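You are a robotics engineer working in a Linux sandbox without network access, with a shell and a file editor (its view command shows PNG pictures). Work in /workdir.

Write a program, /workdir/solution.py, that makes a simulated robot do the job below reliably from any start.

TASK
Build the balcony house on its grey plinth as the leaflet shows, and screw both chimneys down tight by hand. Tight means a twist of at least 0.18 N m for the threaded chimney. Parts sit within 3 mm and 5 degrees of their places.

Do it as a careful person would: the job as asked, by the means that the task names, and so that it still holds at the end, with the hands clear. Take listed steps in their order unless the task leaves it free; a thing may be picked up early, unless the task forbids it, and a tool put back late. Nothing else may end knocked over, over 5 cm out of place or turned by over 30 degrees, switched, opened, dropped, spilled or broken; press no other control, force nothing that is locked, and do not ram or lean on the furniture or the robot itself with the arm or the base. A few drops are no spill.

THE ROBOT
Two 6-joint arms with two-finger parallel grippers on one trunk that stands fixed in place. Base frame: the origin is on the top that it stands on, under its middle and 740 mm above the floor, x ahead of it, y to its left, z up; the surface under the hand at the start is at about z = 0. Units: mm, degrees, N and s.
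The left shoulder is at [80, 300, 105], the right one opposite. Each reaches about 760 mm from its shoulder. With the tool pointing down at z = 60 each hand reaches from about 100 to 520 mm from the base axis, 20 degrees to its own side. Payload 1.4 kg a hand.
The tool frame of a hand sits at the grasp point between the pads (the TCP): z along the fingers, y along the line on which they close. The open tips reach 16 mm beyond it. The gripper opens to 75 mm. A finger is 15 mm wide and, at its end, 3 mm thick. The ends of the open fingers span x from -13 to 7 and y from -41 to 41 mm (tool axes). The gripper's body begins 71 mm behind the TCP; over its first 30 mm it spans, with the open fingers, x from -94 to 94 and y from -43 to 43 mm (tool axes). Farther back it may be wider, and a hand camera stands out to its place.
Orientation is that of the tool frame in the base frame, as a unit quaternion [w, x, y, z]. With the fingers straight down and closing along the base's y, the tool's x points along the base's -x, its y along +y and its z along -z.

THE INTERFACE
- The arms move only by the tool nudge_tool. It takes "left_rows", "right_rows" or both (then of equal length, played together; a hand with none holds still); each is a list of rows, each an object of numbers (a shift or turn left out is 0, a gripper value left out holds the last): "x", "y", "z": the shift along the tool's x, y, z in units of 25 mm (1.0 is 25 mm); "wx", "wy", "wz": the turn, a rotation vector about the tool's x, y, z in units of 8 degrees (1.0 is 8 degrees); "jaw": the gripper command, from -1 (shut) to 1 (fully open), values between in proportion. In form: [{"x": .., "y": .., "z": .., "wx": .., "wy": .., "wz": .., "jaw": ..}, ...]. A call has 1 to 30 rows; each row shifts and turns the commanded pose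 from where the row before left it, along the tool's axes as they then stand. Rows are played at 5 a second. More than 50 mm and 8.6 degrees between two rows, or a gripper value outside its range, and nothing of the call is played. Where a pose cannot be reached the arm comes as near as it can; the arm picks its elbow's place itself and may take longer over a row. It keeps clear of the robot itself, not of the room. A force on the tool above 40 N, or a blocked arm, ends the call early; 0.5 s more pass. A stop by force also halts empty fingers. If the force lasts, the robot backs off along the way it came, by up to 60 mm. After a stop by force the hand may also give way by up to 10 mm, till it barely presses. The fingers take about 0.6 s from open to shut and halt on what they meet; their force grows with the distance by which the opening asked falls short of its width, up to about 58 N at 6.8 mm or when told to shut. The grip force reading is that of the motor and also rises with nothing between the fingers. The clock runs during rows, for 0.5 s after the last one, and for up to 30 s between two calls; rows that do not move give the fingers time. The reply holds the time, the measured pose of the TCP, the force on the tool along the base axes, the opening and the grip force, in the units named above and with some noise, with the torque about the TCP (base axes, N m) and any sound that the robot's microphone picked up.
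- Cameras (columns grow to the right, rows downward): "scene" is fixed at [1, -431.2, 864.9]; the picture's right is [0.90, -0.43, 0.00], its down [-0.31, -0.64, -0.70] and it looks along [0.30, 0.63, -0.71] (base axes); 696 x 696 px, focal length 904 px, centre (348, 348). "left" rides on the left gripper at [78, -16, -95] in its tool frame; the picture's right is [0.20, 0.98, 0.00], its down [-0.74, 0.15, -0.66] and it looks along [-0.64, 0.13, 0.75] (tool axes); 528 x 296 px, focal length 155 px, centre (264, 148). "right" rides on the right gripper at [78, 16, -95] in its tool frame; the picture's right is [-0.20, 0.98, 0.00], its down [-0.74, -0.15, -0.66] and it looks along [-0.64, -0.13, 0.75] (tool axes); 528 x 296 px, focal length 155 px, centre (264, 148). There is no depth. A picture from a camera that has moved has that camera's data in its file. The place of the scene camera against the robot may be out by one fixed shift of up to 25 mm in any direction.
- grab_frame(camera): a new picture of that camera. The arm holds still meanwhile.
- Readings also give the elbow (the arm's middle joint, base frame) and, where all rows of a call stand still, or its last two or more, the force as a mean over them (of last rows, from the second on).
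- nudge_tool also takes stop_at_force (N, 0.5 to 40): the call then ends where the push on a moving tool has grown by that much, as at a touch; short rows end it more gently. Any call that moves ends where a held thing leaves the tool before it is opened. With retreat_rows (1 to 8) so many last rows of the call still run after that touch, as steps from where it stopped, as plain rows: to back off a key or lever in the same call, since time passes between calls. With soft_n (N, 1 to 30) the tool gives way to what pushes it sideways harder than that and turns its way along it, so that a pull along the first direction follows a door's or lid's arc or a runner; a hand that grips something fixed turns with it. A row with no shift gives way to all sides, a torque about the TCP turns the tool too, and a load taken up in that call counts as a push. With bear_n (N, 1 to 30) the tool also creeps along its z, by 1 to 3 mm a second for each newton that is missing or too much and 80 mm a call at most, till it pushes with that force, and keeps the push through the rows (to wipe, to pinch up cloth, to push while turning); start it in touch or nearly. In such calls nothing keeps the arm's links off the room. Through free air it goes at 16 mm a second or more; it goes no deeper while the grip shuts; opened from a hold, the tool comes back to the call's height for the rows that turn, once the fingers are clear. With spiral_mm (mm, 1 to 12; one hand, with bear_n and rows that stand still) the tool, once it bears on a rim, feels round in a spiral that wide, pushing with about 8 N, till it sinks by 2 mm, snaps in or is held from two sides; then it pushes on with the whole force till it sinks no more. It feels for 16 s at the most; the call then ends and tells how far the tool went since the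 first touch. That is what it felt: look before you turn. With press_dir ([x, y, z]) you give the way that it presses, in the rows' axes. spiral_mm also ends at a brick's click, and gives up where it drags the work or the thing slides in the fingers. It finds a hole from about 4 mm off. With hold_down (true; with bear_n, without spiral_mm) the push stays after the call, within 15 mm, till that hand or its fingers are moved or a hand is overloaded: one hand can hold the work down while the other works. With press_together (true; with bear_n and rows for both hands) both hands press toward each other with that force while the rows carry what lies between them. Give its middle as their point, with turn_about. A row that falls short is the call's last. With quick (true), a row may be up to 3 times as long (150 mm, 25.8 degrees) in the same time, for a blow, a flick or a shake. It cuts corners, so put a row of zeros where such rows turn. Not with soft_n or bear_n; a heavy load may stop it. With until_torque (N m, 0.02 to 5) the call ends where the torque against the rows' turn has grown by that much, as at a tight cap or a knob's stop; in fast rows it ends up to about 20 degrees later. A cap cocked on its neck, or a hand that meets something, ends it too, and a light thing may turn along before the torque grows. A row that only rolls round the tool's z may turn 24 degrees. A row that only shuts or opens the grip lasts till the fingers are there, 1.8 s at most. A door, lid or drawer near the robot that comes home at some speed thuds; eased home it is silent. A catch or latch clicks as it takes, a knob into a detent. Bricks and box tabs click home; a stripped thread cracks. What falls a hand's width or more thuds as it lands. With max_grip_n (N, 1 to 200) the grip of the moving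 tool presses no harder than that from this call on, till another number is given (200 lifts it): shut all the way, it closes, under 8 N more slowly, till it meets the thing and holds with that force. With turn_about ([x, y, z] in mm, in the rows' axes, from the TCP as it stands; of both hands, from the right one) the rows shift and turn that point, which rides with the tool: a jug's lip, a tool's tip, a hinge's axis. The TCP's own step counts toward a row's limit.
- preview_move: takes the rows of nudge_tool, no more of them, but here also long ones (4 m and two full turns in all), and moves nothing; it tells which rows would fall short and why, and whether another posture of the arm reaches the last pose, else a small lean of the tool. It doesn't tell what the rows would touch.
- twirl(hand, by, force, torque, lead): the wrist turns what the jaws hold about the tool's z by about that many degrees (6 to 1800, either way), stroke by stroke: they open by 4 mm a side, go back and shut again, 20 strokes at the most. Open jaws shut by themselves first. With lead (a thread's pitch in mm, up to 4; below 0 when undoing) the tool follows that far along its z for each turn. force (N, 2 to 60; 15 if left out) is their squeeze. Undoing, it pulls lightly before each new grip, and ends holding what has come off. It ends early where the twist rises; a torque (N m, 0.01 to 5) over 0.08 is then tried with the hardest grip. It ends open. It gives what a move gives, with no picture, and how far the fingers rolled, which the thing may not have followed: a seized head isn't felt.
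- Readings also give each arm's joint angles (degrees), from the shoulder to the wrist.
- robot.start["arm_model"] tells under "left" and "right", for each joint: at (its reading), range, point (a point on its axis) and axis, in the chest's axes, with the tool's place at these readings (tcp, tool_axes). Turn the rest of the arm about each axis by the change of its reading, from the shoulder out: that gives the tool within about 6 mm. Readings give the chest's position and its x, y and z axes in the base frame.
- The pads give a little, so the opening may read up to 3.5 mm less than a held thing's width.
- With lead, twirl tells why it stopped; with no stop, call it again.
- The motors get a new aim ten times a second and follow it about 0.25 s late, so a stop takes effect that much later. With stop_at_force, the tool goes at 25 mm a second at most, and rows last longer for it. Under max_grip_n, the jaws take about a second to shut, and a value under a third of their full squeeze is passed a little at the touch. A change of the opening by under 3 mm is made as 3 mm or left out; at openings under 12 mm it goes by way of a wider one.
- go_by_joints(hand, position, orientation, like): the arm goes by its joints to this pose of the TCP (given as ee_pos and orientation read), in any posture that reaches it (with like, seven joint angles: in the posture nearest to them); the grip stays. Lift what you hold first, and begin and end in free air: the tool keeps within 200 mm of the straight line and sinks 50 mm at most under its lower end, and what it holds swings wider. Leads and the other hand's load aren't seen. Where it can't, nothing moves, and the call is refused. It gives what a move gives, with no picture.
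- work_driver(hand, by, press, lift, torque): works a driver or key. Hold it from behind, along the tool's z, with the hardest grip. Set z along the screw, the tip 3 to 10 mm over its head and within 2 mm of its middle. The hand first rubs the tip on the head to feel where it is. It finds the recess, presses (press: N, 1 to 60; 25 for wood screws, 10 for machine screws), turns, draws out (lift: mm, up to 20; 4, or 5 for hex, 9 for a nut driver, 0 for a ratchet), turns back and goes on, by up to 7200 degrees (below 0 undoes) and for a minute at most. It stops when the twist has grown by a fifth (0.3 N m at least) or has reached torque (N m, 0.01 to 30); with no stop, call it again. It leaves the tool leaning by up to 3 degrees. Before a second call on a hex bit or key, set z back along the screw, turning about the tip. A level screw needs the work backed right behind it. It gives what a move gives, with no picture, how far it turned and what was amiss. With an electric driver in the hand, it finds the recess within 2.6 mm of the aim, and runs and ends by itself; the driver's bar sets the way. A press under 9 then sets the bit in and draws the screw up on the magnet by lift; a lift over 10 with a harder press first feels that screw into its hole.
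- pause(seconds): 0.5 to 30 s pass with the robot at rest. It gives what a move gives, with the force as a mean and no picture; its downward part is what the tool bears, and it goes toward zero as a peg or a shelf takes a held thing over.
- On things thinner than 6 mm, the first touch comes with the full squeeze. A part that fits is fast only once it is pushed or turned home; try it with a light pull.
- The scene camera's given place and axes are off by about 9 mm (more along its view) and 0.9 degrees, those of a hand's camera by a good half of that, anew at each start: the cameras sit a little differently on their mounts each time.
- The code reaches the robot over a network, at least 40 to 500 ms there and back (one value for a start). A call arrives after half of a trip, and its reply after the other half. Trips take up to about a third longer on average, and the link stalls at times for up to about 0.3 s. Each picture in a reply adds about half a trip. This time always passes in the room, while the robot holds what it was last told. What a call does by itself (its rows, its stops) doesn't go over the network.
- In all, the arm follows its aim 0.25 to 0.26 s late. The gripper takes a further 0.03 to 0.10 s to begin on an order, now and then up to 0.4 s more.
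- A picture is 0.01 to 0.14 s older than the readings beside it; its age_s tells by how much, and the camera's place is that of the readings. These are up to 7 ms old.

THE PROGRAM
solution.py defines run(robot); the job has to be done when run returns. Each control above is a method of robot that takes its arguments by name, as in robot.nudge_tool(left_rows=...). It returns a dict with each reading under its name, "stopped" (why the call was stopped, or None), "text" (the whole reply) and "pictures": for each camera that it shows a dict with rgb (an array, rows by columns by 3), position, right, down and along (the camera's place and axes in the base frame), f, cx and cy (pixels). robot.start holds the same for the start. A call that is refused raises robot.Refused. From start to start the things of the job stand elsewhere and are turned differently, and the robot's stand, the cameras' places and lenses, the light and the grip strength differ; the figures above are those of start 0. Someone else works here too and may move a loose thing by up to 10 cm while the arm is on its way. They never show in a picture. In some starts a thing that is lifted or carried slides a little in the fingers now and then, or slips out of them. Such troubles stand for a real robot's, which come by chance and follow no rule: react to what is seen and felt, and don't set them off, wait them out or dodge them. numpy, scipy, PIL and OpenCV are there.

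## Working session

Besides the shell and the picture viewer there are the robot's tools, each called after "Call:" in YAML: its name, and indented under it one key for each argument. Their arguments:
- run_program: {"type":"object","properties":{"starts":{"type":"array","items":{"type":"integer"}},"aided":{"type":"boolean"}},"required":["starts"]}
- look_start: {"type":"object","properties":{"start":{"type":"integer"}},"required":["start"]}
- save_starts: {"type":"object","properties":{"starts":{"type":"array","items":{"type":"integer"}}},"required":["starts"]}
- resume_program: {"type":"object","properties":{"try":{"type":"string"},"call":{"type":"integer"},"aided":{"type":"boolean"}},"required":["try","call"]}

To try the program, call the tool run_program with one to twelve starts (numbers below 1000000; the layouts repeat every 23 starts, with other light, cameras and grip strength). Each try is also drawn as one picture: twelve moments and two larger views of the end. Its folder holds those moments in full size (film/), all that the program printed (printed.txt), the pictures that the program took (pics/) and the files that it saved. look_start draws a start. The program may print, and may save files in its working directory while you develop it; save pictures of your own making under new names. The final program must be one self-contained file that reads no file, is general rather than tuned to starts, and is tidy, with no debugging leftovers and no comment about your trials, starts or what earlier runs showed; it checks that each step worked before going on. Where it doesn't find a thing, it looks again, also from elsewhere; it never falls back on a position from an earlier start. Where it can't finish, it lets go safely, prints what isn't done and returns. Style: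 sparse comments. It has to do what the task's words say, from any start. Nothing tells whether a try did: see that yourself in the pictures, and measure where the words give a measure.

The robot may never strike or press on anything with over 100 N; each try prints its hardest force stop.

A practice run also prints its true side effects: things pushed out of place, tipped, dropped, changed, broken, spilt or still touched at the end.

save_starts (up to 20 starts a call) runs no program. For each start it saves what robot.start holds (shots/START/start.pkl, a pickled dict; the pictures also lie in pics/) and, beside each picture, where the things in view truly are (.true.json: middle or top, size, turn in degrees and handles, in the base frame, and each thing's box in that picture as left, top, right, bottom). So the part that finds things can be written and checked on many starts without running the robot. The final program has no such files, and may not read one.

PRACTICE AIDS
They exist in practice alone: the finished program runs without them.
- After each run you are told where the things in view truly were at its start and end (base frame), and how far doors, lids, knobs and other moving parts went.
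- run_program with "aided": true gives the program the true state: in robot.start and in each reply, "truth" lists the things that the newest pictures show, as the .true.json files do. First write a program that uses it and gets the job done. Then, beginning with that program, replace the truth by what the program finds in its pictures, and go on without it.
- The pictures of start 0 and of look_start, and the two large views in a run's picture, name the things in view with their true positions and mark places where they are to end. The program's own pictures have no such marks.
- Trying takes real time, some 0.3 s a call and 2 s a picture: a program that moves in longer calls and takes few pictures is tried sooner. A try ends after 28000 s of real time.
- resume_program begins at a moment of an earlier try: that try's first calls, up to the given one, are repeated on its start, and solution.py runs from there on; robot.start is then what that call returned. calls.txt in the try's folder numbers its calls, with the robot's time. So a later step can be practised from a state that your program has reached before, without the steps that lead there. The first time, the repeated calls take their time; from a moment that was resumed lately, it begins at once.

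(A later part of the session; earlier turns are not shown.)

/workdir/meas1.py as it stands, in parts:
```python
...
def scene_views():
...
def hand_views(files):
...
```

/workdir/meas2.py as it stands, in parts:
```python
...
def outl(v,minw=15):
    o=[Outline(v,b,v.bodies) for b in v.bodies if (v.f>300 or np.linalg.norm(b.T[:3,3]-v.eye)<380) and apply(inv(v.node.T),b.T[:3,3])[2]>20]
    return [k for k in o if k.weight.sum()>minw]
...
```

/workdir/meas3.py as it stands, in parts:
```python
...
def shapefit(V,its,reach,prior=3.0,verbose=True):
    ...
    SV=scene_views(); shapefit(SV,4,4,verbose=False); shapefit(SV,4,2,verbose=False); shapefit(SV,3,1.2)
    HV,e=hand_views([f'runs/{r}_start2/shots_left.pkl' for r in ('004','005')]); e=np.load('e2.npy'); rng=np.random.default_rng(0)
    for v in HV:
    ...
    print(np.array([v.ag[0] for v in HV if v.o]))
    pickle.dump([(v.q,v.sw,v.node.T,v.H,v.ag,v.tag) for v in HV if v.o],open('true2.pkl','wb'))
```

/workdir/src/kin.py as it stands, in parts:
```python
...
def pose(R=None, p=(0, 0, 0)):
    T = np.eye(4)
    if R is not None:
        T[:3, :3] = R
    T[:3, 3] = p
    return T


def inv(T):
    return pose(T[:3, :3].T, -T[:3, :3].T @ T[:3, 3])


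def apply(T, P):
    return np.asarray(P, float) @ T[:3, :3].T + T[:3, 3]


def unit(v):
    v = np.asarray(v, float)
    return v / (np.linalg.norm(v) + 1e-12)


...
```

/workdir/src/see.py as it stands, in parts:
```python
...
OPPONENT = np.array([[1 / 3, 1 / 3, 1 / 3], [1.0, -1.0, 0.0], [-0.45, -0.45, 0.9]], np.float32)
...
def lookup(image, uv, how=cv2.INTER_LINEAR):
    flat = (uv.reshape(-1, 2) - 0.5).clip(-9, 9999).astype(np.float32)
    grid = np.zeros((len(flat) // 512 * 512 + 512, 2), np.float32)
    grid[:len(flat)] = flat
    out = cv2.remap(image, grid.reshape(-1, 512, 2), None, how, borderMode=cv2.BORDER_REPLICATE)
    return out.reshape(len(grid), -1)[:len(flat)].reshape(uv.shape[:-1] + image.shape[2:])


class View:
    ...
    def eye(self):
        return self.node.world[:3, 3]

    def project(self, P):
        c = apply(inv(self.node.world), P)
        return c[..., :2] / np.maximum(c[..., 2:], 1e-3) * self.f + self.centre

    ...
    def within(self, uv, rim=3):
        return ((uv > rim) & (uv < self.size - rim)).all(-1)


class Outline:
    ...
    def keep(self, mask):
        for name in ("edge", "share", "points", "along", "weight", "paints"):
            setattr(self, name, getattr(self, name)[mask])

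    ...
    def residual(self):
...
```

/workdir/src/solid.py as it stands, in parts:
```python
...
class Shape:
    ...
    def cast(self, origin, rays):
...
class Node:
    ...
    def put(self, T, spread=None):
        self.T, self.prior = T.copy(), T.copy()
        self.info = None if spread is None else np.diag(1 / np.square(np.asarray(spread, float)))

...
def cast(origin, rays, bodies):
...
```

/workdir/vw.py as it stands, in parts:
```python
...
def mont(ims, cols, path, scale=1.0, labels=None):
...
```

```bash
cd /workdir
cat > meas4.py <<'EOF'
import meas3
from meas3 import *
def outl2(v,minw=15):
    o=outl(v,minw)
    for k in o:
        m=apply(k.body.world,k.points)[:,2]>0.8
        if k.body.kind in('ground','upper','floor','roof','rail'): m&=(k.paints!=DARK).all(1)
        k.keep(m)
    return [k for k in o if len(k.points)]
meas3.outl=outl2
PAR['pegs'].update(W=13,br=6,H=14,b0=21); PAR['chimney'].update(z0=23,z1=26.5)
SV=scene_views(); HV,e=hand_views([f'runs/{r}_start2/shots_left.pkl' for r in ('004','005')])
for v in SV+HV:
    for b in v.bodies:
        if b.kind=='pegs': b.put(b.T@pose(None,(0,2,0)),[3,3,.1,.03,.03,.3])
T={tuple(d[0]):d for d in pickle.load(open('true2.pkl','rb'))}
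HV=[v for v in HV if tuple(v.q) in T and T[tuple(v.q)][4][0]>0.7]
for v in HV: v.node.put(T[tuple(v.q)][2],[3,3,3,1,1,1])
shapefit(SV+HV,3,3,verbose=False)
for gam in (2.2,1.0):
    for v in SV+HV: v.image=cv2.GaussianBlur((120*(v.rgb.astype(np.float32)/120)**gam)@OPPONENT.T,(0,0),0.55)
    shapefit(SV+HV,6,1.2)
    for V in (SV,HV): print(gam,np.median(np.abs(np.concatenate([o.residual()[0][(o.weight>0.7)&(o.force>0.5)] for v in V for o in v.o]))))
print(np.mean([b.T[:2,3]-[a for a in v.bodies if a.kind=='door'][0].T[:2,3] for v in SV for b in v.bodies if b.kind=='pegs'],0))
ims=[];lab=[]
for k,x,y,z in [('ground',45,3,70),('upper',45,3,72),('floor',45,22.5,7),('roof',45,0,36),('floor',18,-37.5,18),('rail',18,0,11)]:
    c=[]
    for v in HV:
        for b in v.bodies:
            for s in (-1,1):
                if b.kind!=k: continue
                p=apply(b.T,(s*x,y,z)); d=np.linalg.norm(p-v.eye)
                if v.within(v.project(p),15) and cast(v.eye,unit(p-v.eye)[None],v.bodies+v.robot_bodies)[0][0]>d-1: c.append((d*d/(v.eye[2]-z),v,b,s))
    for _,v,b,s in sorted(c,key=lambda t:t[0])[:4]:
        u,w=np.meshgrid(np.arange(-10,10,1/12),np.arange(10,-10,-1/12)); im=lookup(v.rgb,v.project(apply(b.T,np.dstack([s*(x+u),y+w,0*u+z]))),cv2.INTER_CUBIC)
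        im=(255*(im/im.max())**0.7).astype(np.uint8); im[120,::3]=im[::3,120]=(0,255,0); cv2.circle(im,(120,120),72,(0,200,255),1)
        d=apply(inv(b.T),v.eye)-(s*x,y,z); cv2.circle(im,(int(120+24*s*d[0]/d[2]),int(120-24*d[1]/d[2])),3,(255,0,255),-1); ims.append(im); lab.append(k)
mont(ims,8,'v/a.png',1,lab)
EOF
time python3 meas4.py
```

```text
[0.   0.   0.   0.   0.   0.   0.   0.   0.   0.   0.   0.   0.   0.   0.   0.15] 0.0
plinth 0.85 h=19.0 rx=45.0 ry=28.1 rr=2.8 rt=211.3 px=68.0 py=-31.9 pw=4.2 pt=89.4 L=84.3 W=59.4
ground 0.76 L=70.0 b=23.2 f=-19.9 s=-10.4 w=18.6 H=69.7 fi=15.0 fo=23.0 ff=-23.3 ft=69.1 sill=4.6 band=19.9 w0=34.1 w1=56.0 wz0=29.7 wz1=55.3 hx=44.3 hy=1.3 hr=3.8
upper 0.66 L=70.0 b=23.2 f=-19.8 s=-10.4 c=30.0 w=14.6 H=71.6 fi=11.0 fo=19.0 ff=-23.3 ft=70.9 sill=4.5 hx=44.7 hy=-1.7 hr=3.5
floor 0.89 L=78.0 W=47.5 t=6.4 r=-27.4 H=17.6 hx=45.1 hy=22.8 hr=4.7 by=-37.3 b0=18.1 b1=54.0 br=4.8
roof 0.65 L=88.0 W=45.9 e=5.2 w=11.0 z=21.0 H=35.5 hx=44.8 hr=3.9 L2=88.0 hy=-1.5
rail 0.88 L=69.9 W=7.9 H=10.5 b0=18.0 b1=54.0 br=4.1
baluster 0.75 r0=4.0 z0=9.7 z1=15.9 rc=6.3 z2=29.0 z3=31.8 r1=2.8 H=38.6 rb=6.3 rn=5.2 zb0=17.4 zb1=17.6
chimney 0.79 r=9.9 z0=26.7 z1=26.7 rc=12.1 rt=5.5 H=29.9 hr=5.7
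door 0.82 w=18.1 t=4.0 H=62.4 x0=1.2 x1=11.9 z0=39.8 z1=57.1
shutter 0.82 w=13.9 t=4.0 H=62.3 x0=1.0 x1=9.1 z0=42.1 z1=57.1
rack 0.85 L=84.8 W=14.9 H=17.4
pegs 0.92 L=84.6 W=13.9 H=15.2 b0=20.9 b1=62.9 br=5.3
leaflet 0.00 L=210.0 y1=0.0 H=265.0
2.2 0.11401272796519929
2.2 0.10236790424838277
plinth 0.84 h=18.9 rx=45.0 ry=28.1 rr=2.8 rt=211.4 px=68.0 py=-31.9 pw=4.2 pt=89.4 L=84.5 W=59.5
ground 0.75 L=70.1 b=23.3 f=-20.0 s=-10.5 w=18.5 H=69.8 fi=15.1 fo=22.9 ff=-23.2 ft=69.1 sill=4.4 band=19.6 w0=34.3 w1=55.8 wz0=30.1 wz1=55.1 hx=44.3 hy=1.3 hr=3.8
upper 0.69 L=70.1 b=23.3 f=-19.9 s=-10.5 c=30.0 w=14.5 H=71.7 fi=11.0 fo=19.0 ff=-23.2 ft=70.8 sill=4.5 hx=44.7 hy=-1.7 hr=3.5
floor 0.91 L=78.0 W=47.5 t=6.3 r=-27.4 H=17.5 hx=45.1 hy=22.8 hr=4.7 by=-37.3 b0=18.1 b1=54.0 br=4.8
roof 0.68 L=88.0 W=46.1 e=5.0 w=11.1 z=21.1 H=35.5 hx=44.8 hr=3.9 L2=87.9 hy=-1.5
rail 0.91 L=69.8 W=8.0 H=10.4 b0=18.0 b1=54.0 br=4.1
baluster 0.78 r0=3.8 z0=9.8 z1=16.1 rc=6.2 z2=29.2 z3=31.8 r1=2.8 H=38.6 rb=6.2 rn=5.0 zb0=17.3 zb1=17.3
chimney 0.78 r=9.9 z0=26.8 z1=26.8 rc=12.2 rt=5.4 H=30.0 hr=5.5
door 0.84 w=18.0 t=4.0 H=62.4 x0=1.4 x1=11.8 z0=40.1 z1=56.9
shutter 0.84 w=13.9 t=4.1 H=62.5 x0=1.2 x1=8.9 z0=42.8 z1=56.8
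rack 0.87 L=84.9 W=15.0 H=17.4
pegs 0.92 L=84.7 W=14.0 H=15.1 b0=20.9 b1=62.9 br=4.8
leaflet 0.00 L=210.0 y1=0.0 H=265.0
1.0 0.10888948221309241
1.0 0.09391885870451544
[-70.9    0.02]
real	0m56.382s
user	0m56.052s
sys	0m0.304s
```

View /workdir/v/a.png

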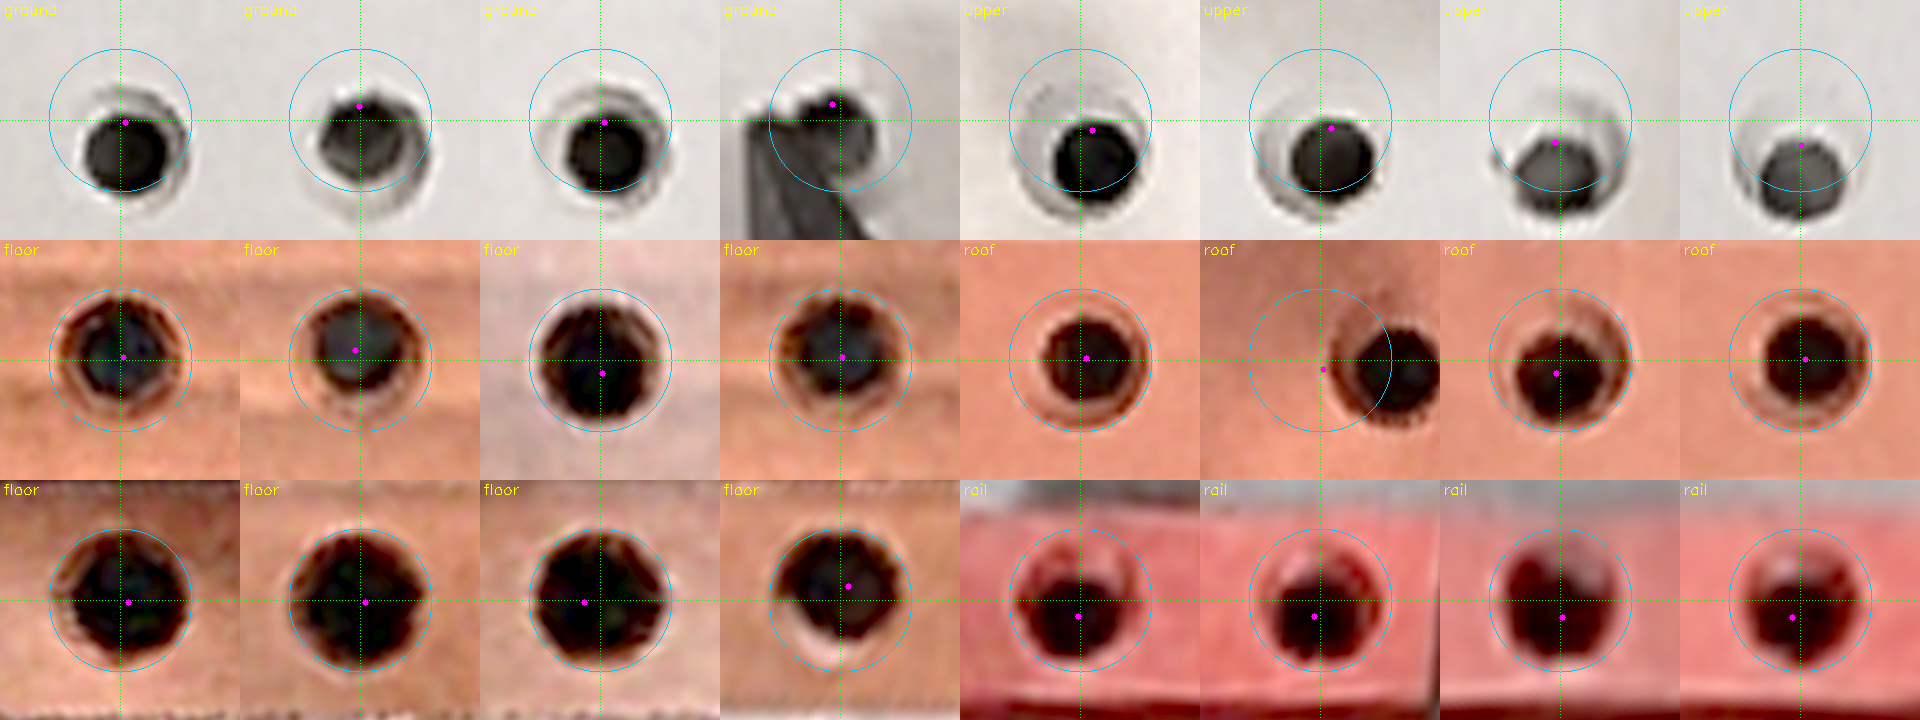

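```bash
cd /workdir; ls; wc -l src/*.py *.py; cat src/kin.py
```

```text
cal2.pkl
e2.npy
fiterr.py
fiterr2.py
meas0.py
meas1.py
meas2.py
meas3.py
meas4.py
par.json
pics
probe1.py
probe2.py
probe3.py
probelib.py
pshapes.py
runs
sfm.py
shots
solution.py
src
start0
true2.pkl
v
vw.py
  101 src/calib.py
   95 src/kin.py
  181 src/see.py
  114 src/solid.py
   23 fiterr.py
   23 fiterr2.py
   29 meas0.py
   65 meas1.py
   23 meas2.py
   51 meas3.py
   38 meas4.py
   37 probe1.py
   33 probe2.py
   48 probe3.py
   42 probelib.py
   34 pshapes.py
   85 sfm.py
  184 solution.py
   22 vw.py
 1228 total
import math
import numpy as np
import cv2
from scipy.linalg import block_diag
from scipy.spatial.transform import Rotation

SIDE = {"left": 1.0, "right": -1.0}
UP = np.array([0.0, 0.0, 1.0])
LOW = np.array([-148.0, -88.0, 2.0, -88.0, 2.0, -118.0])
HIGH = np.array([173.0, 118.0, 175.0, 88.0, 178.0, 118.0])
UPPER, FORE, FORE_BEND, WRIST = 264.0, 252.24, 13.76, 74.05
HAND = np.array([44.0, 0.0, 166.3])


def rot(v):
    return cv2.Rodrigues(np.radians(np.asarray(v, float)).reshape(3, 1))[0]


def rotvec(R):
    return Rotation.from_matrix(R).as_rotvec(degrees=True)


def rx(a):
    c, s = math.cos(math.radians(a)), math.sin(math.radians(a))
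    return np.array([[1, 0, 0], [0, c, -s], [0, s, c]])


def ry(a):
    c, s = math.cos(math.radians(a)), math.sin(math.radians(a))
    return np.array([[c, 0, s], [0, 1, 0], [-s, 0, c]])


def rz(a):
    c, s = math.cos(math.radians(a)), math.sin(math.radians(a))
    return np.array([[c, -s, 0], [s, c, 0], [0, 0, 1]])


def pose(R=None, p=(0, 0, 0)):
    T = np.eye(4)
    if R is not None:
        T[:3, :3] = R
    T[:3, 3] = p
    return T


def inv(T):
    return pose(T[:3, :3].T, -T[:3, :3].T @ T[:3, 3])


def apply(T, P):
    return np.asarray(P, float) @ T[:3, :3].T + T[:3, 3]


def unit(v):
    v = np.asarray(v, float)
    return v / (np.linalg.norm(v) + 1e-12)


def wrap(a, period=360.0):
    return (a + period / 2) % period - period / 2


def frames(hand, q):
    s = SIDE[hand]
    A = pose(rz(-s * q[0]), (60, 300 * s, 105))
    B = A @ pose(ry(q[1]), (20, 0, 0))
    C = B @ pose(ry(q[2] - FORE_BEND), (0, 0, UPPER))
    D = C @ pose(ry(q[3] + FORE_BEND), (0, 0, FORE))
    E = D @ pose(rx(-s * (q[4] - 90)), (0, 0, WRIST))
    F = E @ pose(rz(-s * q[5]))
    return A, B, C, D, E, F, F @ pose(None, HAND)


def fk(hand, q):
    return frames(hand, q)[-1]


def ik(hand, T):
    s = SIDE[hand]
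    w = T[:3, 3] - T[:3, :3] @ HAND - (60, 300 * s, 105)
    az = math.degrees(math.atan2(w[1], w[0]))
    R = rz(-az) @ T[:3, :3]
    pitch = math.degrees(math.atan2(R[0, 2], R[2, 2])) % 360
    swing = -math.degrees(math.asin(max(-1.0, min(1.0, R[1, 2]))))
    M = (ry(pitch) @ rx(swing)).T @ R
    roll = math.degrees(math.atan2(M[1, 0], M[0, 0]))
    r = math.hypot(w[0], w[1]) - 20 - WRIST * math.sin(math.radians(pitch))
    z = w[2] - WRIST * math.cos(math.radians(pitch))
    c = (r * r + z * z - UPPER ** 2 - FORE ** 2) / (2 * UPPER * FORE)
    if abs(c) > 1:
        return None
    bend = math.acos(c)
    q1 = math.degrees(math.atan2(r, z) - math.atan2(FORE * math.sin(bend), UPPER + FORE * c))
    q2 = math.degrees(bend) + FORE_BEND
    return np.array([-s * az, q1, q2, pitch - q1 - q2, 90 - s * swing, -s * roll])
```

```bash
cd /workdir; cat src/solid.py src/see.py
```

```text
from kin import *

(NOTHING, WHITE, STONE, STEEL, BLUE, RED, BROWN, CLAY, GREEN, YELLOW, WOOD, DARK, PAPER,
 ROBOT) = range(14)


def box(paint, x0, x1, y0, y1, z0, z1):
    ring = np.array([[x0, y0, z0], [x1, y0, z0], [x1, y1, z0], [x0, y1, z0]], float)
    return paint, ring, ring + (0, 0, z1 - z0), "sharp"


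def drum(paint, x, y, z0, z1, r0, r1=None, sides=16):
    a = (np.arange(sides) + 0.5) * 2 * np.pi / sides
    swell = 1 / math.cos(math.pi / sides) if sides <= 8 else 1.007
    ring = np.c_[np.cos(a), np.sin(a), 0 * a] * swell
    top = ring * (r1 or r0) + (x, y, z1)
    return paint, ring * r0 + (x, y, z0), top, "sharp" if sides <= 8 else "round"


def hole(x, y, z, r, paint=DARK):
    return drum(paint, x, y, z - 0.1, z + 0.02, r)[:3] + ("flat",)


def patch(paint, x0, x1, y, z0, z1):
    ring = np.array([[x0, y, z0], [x1, y, z0], [x1, y, z1], [x0, y, z1]], float)
    out = np.array([0, np.sign(y), 0])
    return paint, ring - 0.1 * out, ring + 0.02 * out, "flat"


def beam(paint, x0, x1, section):
    ring = np.array([[x0, y, z] for y, z in section], float)
    return paint, ring, ring + (x1 - x0, 0, 0), "sharp"


class Shape:
    """A union of convex solids, each spanned by two rings of corners."""

    def __init__(self, solids):
        self.paint = np.array([s[0] for s in solids])
        self.planes = np.zeros((len(solids), max(len(s[1]) for s in solids) + 2, 4))
        self.planes[..., 3] = 1
        self.corners = np.concatenate([np.r_[s[1], s[2]] for s in solids])
        self.low = np.array([np.r_[s[1], s[2]].min(0) for s in solids])
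        self.high = np.array([np.r_[s[1], s[2]].max(0) for s in solids])
        self.middle = (self.low.min(0) + self.high.max(0)) / 2
        self.radius = np.linalg.norm(self.corners - self.middle, axis=1).max()
        edges = []
        for k, (_, A, B, style) in enumerate(solids):
            n, centre = len(A), (A.mean(0) + B.mean(0)) / 2
            A2, B2 = np.roll(A, -1, 0), np.roll(B, -1, 0)
            normal = np.r_[np.cross(B2 - A, B - A2),
                           [np.cross(A, A2).sum(0), np.cross(B, B2).sum(0)]]
            on = np.r_[(A + A2 + B + B2) / 4, [A.mean(0), B.mean(0)]]
            normal *= np.sign((normal * (on - centre)).sum(1))[:, None]
            normal /= np.linalg.norm(normal, axis=1)[:, None]
            self.planes[k, :n + 2] = np.c_[normal, (normal * on).sum(1)]
            for i in range(n):
                edges.append((B[i], B2[i], normal[i], normal[n + 1], False))
                if style != "flat":
                    edges.append((A[i], A2[i], normal[i], normal[n], False))
                    edges.append((A[i], B[i], normal[i], normal[(i - 1) % n], style == "round"))
        self.a, self.b, self.n1, self.n2, self.round = (np.array(c) for c in zip(*edges))

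    def cast(self, origin, rays):
        depth, paint = np.full(len(rays), np.inf), np.zeros(len(rays), int)
        normal = np.zeros((len(rays), 3))
        to = self.middle - origin
        near = np.nonzero(to @ to - (rays @ to) ** 2 < self.radius ** 2)[0]
        step = 1 / np.where(abs(rays[near]) < 1e-9, 1e-9, rays[near])[:, None]
        t0, t1 = (self.low - origin) * step, (self.high - origin) * step
        ray, solid = np.nonzero(np.maximum(t0, t1).min(2) > np.minimum(t0, t1).max(2).clip(0))
        if len(ray):
            ray, planes = near[ray], self.planes[solid]
            rate = np.einsum("pfi,pi->pf", planes[..., :3], rays[ray])
            rate[abs(rate) < 1e-9] = 1e-9
            t = (self.planes[..., 3] - self.planes[..., :3] @ origin)[solid] / rate
            enter = np.where(rate < 0, t, -np.inf)
            face, first = enter.argmax(1), enter.max(1)
            hit = np.nonzero((first < np.where(rate > 0, t, np.inf).min(1)) & (first > 0))[0]
            hit = hit[np.argsort(-first[hit])]
            depth[ray[hit]], paint[ray[hit]] = first[hit], self.paint[solid[hit]]
            normal[ray[hit]] = planes[hit, face[hit], :3]
        return depth, paint, normal


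class Node:
    """A pose under a parent, with the spread (mm, degrees) allowed round its prior."""

    def __init__(self, T, parent=None, spread=None, shape=None):
        self.parent, self.shape = parent, shape
        self.put(T, spread)

    def put(self, T, spread=None):
        self.T, self.prior = T.copy(), T.copy()
        self.info = None if spread is None else np.diag(1 / np.square(np.asarray(spread, float)))

    @property
    def world(self):
        return self.T if self.parent is None else self.parent.world @ self.T

    def chain(self):
        return [self] + (self.parent.chain() if self.parent else [])


def cast(origin, rays, bodies):
    depth, paint = np.full(len(rays), np.inf), np.zeros(len(rays), int)
    normal, which = np.zeros((len(rays), 3)), np.full(len(rays), -1)
    for k, body in enumerate(bodies):
        W = body.world
        d, p, n = body.shape.cast(apply(inv(W), origin), rays @ W[:3, :3])
        first = d < depth
        depth[first], paint[first], which[first] = d[first], p[first], k
        normal[first] = n[first] @ W[:3, :3].T
    return depth, paint, normal, which
from solid import *

OPPONENT = np.array([[1 / 3, 1 / 3, 1 / 3], [1.0, -1.0, 0.0], [-0.45, -0.45, 0.9]], np.float32)


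def camera_pose(picture):
    u, _, v = np.linalg.svd(np.array([picture["right"], picture["down"], picture["along"]]).T)
    return pose(u @ v, picture["position"])


def lookup(image, uv, how=cv2.INTER_LINEAR):
    flat = (uv.reshape(-1, 2) - 0.5).clip(-9, 9999).astype(np.float32)
    grid = np.zeros((len(flat) // 512 * 512 + 512, 2), np.float32)
    grid[:len(flat)] = flat
    out = cv2.remap(image, grid.reshape(-1, 512, 2), None, how, borderMode=cv2.BORDER_REPLICATE)
    return out.reshape(len(grid), -1)[:len(flat)].reshape(uv.shape[:-1] + image.shape[2:])


class View:
    def __init__(self, picture, node, robot_bodies=()):
        self.rgb, self.f = np.asarray(picture["rgb"]), picture["f"]
        self.centre = np.array([picture["cx"], picture["cy"]])
        self.size = np.array(self.rgb.shape[1::-1])
        self.node, self.robot_bodies = node, list(robot_bodies)
        self.image = cv2.GaussianBlur(self.rgb.astype(np.float32) @ OPPONENT.T, (0, 0), 0.55)

    @property
    def eye(self):
        return self.node.world[:3, 3]

    def project(self, P):
        c = apply(inv(self.node.world), P)
        return c[..., :2] / np.maximum(c[..., 2:], 1e-3) * self.f + self.centre

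    def rays(self, uv):
        d = np.concatenate([(uv - self.centre) / self.f, np.ones(uv.shape[:-1] + (1,))], -1)
        return d / np.linalg.norm(d, axis=-1, keepdims=True) @ self.node.world[:3, :3].T

    def within(self, uv, rim=3):
        return ((uv > rim) & (uv < self.size - rim)).all(-1)


class Outline:
    """Points on the edges of a body that one view can see."""

    def __init__(self, view, body, others=(), gap=2.5):
        self.view, self.body = view, body
        shape, W = body.shape, body.world
        eye = apply(inv(W), view.eye)
        front1, front2 = (((eye - shape.a) * n).sum(1) > 0 for n in (shape.n1, shape.n2))
        edge = np.nonzero(np.where(shape.round, front1 != front2, front1 | front2))[0]
        a, b = shape.a[edge] - eye, shape.b[edge] - eye
        la, lb = np.linalg.norm(a, axis=1), np.linalg.norm(b, axis=1)
        length = np.linalg.norm(a / la[:, None] - b / lb[:, None], axis=1) * view.f / gap
        count = np.ceil(length + 1e-6).astype(int)
        i = np.repeat(np.arange(len(edge)), count)
        s = (np.arange(len(i)) - (np.cumsum(count) - count)[i] + 0.5) / count[i]
        s = s * la[i] / (s * la[i] + (1 - s) * lb[i])
        self.edge, self.share = edge[i], s
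        self.along = (b - a)[i]
        self.points = shape.a[edge[i]] + self.along * s[:, None]
        self.along /= np.linalg.norm(self.along, axis=1)[:, None]
        self.weight = (length / count)[i]
        self.paints = np.zeros((len(i), 2), int)
        self.keep(view.within(self.pixels()[0]) & (self.weight > 0.08))
        uv, n = self.pixels()
        rays = view.rays(uv + n * np.array([0, -0.2, 0.2, -1.9, 1.9])[:, None, None])
        bodies = [body] + [o for o in list(others) + view.robot_bodies if o is not body]
        depth, paint, normal, which = cast(view.eye, rays.reshape(-1, 3), bodies)
        depth, paint = depth.clip(0, 1e5).reshape(5, -1), paint.reshape(5, -1)
        normal, which = normal.reshape(5, -1, 3), which.reshape(5, -1)

        def differ(j, k, limit):
            bent = ((normal[j] * normal[k]).sum(1) < limit) & (paint[j] != NOTHING)
            return (paint[j] != paint[k]) | bent

        reach = np.linalg.norm(self.points - eye, axis=1)
        self.weight *= np.where(paint[1] != paint[2], 1.0, 0.5)
        self.weight *= np.where(differ(1, 3, -0.2) | differ(2, 4, -0.2), 0.3, 1.0)
        flat = ~shape.round[self.edge]
        self.weight *= np.where((differ(1, 3, 0.5) | differ(2, 4, 0.5)) & flat, 0.5, 1.0)
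        self.paints = paint[1:3].T
        hidden = ((paint == ROBOT) & (which > 0) & (depth < reach + 3)).any(0)
        self.keep((depth[0] > reach - 0.2) & differ(1, 2, 0.85) & ~hidden)

    def keep(self, mask):
        for name in ("edge", "share", "points", "along", "weight", "paints"):
            setattr(self, name, getattr(self, name)[mask])

    def pixels(self):
        W = self.body.world
        uv = self.view.project(apply(W, self.points))
        t = self.view.project(apply(W, self.points + 0.05 * self.along)) - uv
        t /= np.linalg.norm(t, axis=1)[:, None] + 1e-12
        return uv, np.c_[-t[:, 1], t[:, 0]]

    def match(self, reach):
        """Finds the picture's edge across each point, within about reach pixels."""
        uv, n = self.pixels()
        s = np.arange(-math.ceil(2 * reach) - 3, math.ceil(2 * reach) + 4) * 0.5
        line = uv[:, None] + n[:, None] * s[:, None]
        side = np.c_[n[:, 1], -n[:, 0]][:, None]
        taps = [lookup(self.view.image, line + k * side, cv2.INTER_CUBIC) for k in (-1.1, 0, 1.1)]
        mean = sum(taps) / 3
        slope = np.linalg.norm(mean[:, 2:] - mean[:, :-2], axis=2)
        skew = np.linalg.norm(taps[2] - taps[0], axis=2)[:, 2:-2] / 2.2
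        left, mid, right = slope[:, :-2], slope[:, 1:-1], slope[:, 2:]
        force = (mid - skew - 1.0).clip(0) / (mean[:, 2:-2, 0].clip(0) + 30)
        force = force / (force + 0.045) * ((mid >= left) & (mid > right))
        best = (force * np.exp(-(s[2:-2] / reach) ** 2 * 0.7)).argmax(1)
        row = np.arange(len(uv))
        left, mid, right = left[row, best], mid[row, best], right[row, best]
        shift = s[2:-2][best] + (0.25 * (right - left) / (2 * mid - left - right + 1e-6)).clip(-0.3, 0.3)
        self.normal, self.target, self.force = n, uv + n * shift[:, None], force[row, best]

    def residual(self):
        P = apply(self.body.world, self.points)
        C = self.view.node.world
        c = apply(inv(C), P)
        z = np.maximum(c[:, 2:], 1.0)
        x = c[:, :2] / z
        miss = ((x * self.view.f + self.view.centre - self.target) * self.normal).sum(1)
        pull = np.c_[self.normal, -(self.normal * x).sum(1)] * self.view.f / z @ C[:3, :3].T
        return miss, P, pull

    def support(self):
        """The weight of the points that lie on an edge of the picture."""
        miss = self.residual()[0]
        return float((self.weight * (self.force / 0.45).clip(0, 1) * np.exp(-(miss / 0.8) ** 2)).sum())


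def twist(D):
    return np.r_[D[:3, 3], rotvec(D[:3, :3])]


def untwist(x):
    return pose(rot(x[3:]), x[:3])


def normal_equations(outlines, nodes, scale):
    H, g = np.zeros((6 * len(nodes),) * 2), np.zeros(6 * len(nodes))
    for o in outlines:
        miss, P, pull = o.residual()
        w = o.weight * o.force / (1 + (miss / scale) ** 2) ** 2 / (0.45 * scale + 0.2) ** 2
        J = np.zeros((len(miss), len(g)))
        for k, node in enumerate(nodes):
            sign = (node in o.body.chain()) - (node in o.view.node.chain())
            if sign:
                W = node.world
                J[:, 6 * k:6 * k + 3] = sign * pull @ W[:3, :3]
                J[:, 6 * k + 3:6 * k + 6] = sign * np.radians(np.cross(P - W[:3, 3], pull)) @ W[:3, :3]
        H += J.T @ (J * w[:, None])
        g += J.T @ (w * miss)
    for k, node in enumerate(nodes):
        H[6 * k:6 * k + 6, 6 * k:6 * k + 6] += node.info
        g[6 * k:6 * k + 6] += node.info @ twist(inv(node.prior) @ node.T)
    return H, g


def align(views, bodies, nodes, others=(), reaches=(3.0, 2.0, 1.2, 1.2)):
    """Moves the nodes till the bodies' edges lie on those of the pictures."""
    outlines, anchors = [], []
    for reach in reaches:
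        if not outlines or any(abs(o.pixels()[0] - a).max() > 1.0 for o, a in zip(outlines, anchors)):
            outlines = [Outline(v, b, list(bodies) + list(others)) for v in views for b in bodies]
            outlines = [o for o in outlines if len(o.points)]
            anchors = [o.pixels()[0] for o in outlines]
        for o in outlines:
            o.match(reach)
        for scale in (1.2 * reach, 0.8 * reach, 0.6 * reach):
            H, g = normal_equations(outlines, nodes, scale)
            for node, step in zip(nodes, -np.linalg.solve(H, g).reshape(-1, 6)):
                node.T = node.T @ untwist(step)
    return outlines


def agreement(outlines, body=None):
    """The share of the expected edges that is seen, and their amount."""
    mine = [o for o in outlines if body is None or o.body is body]
    total = sum(o.weight.sum() for o in mine)
    return sum(o.support() for o in mine) / (total + 1.0), total
```

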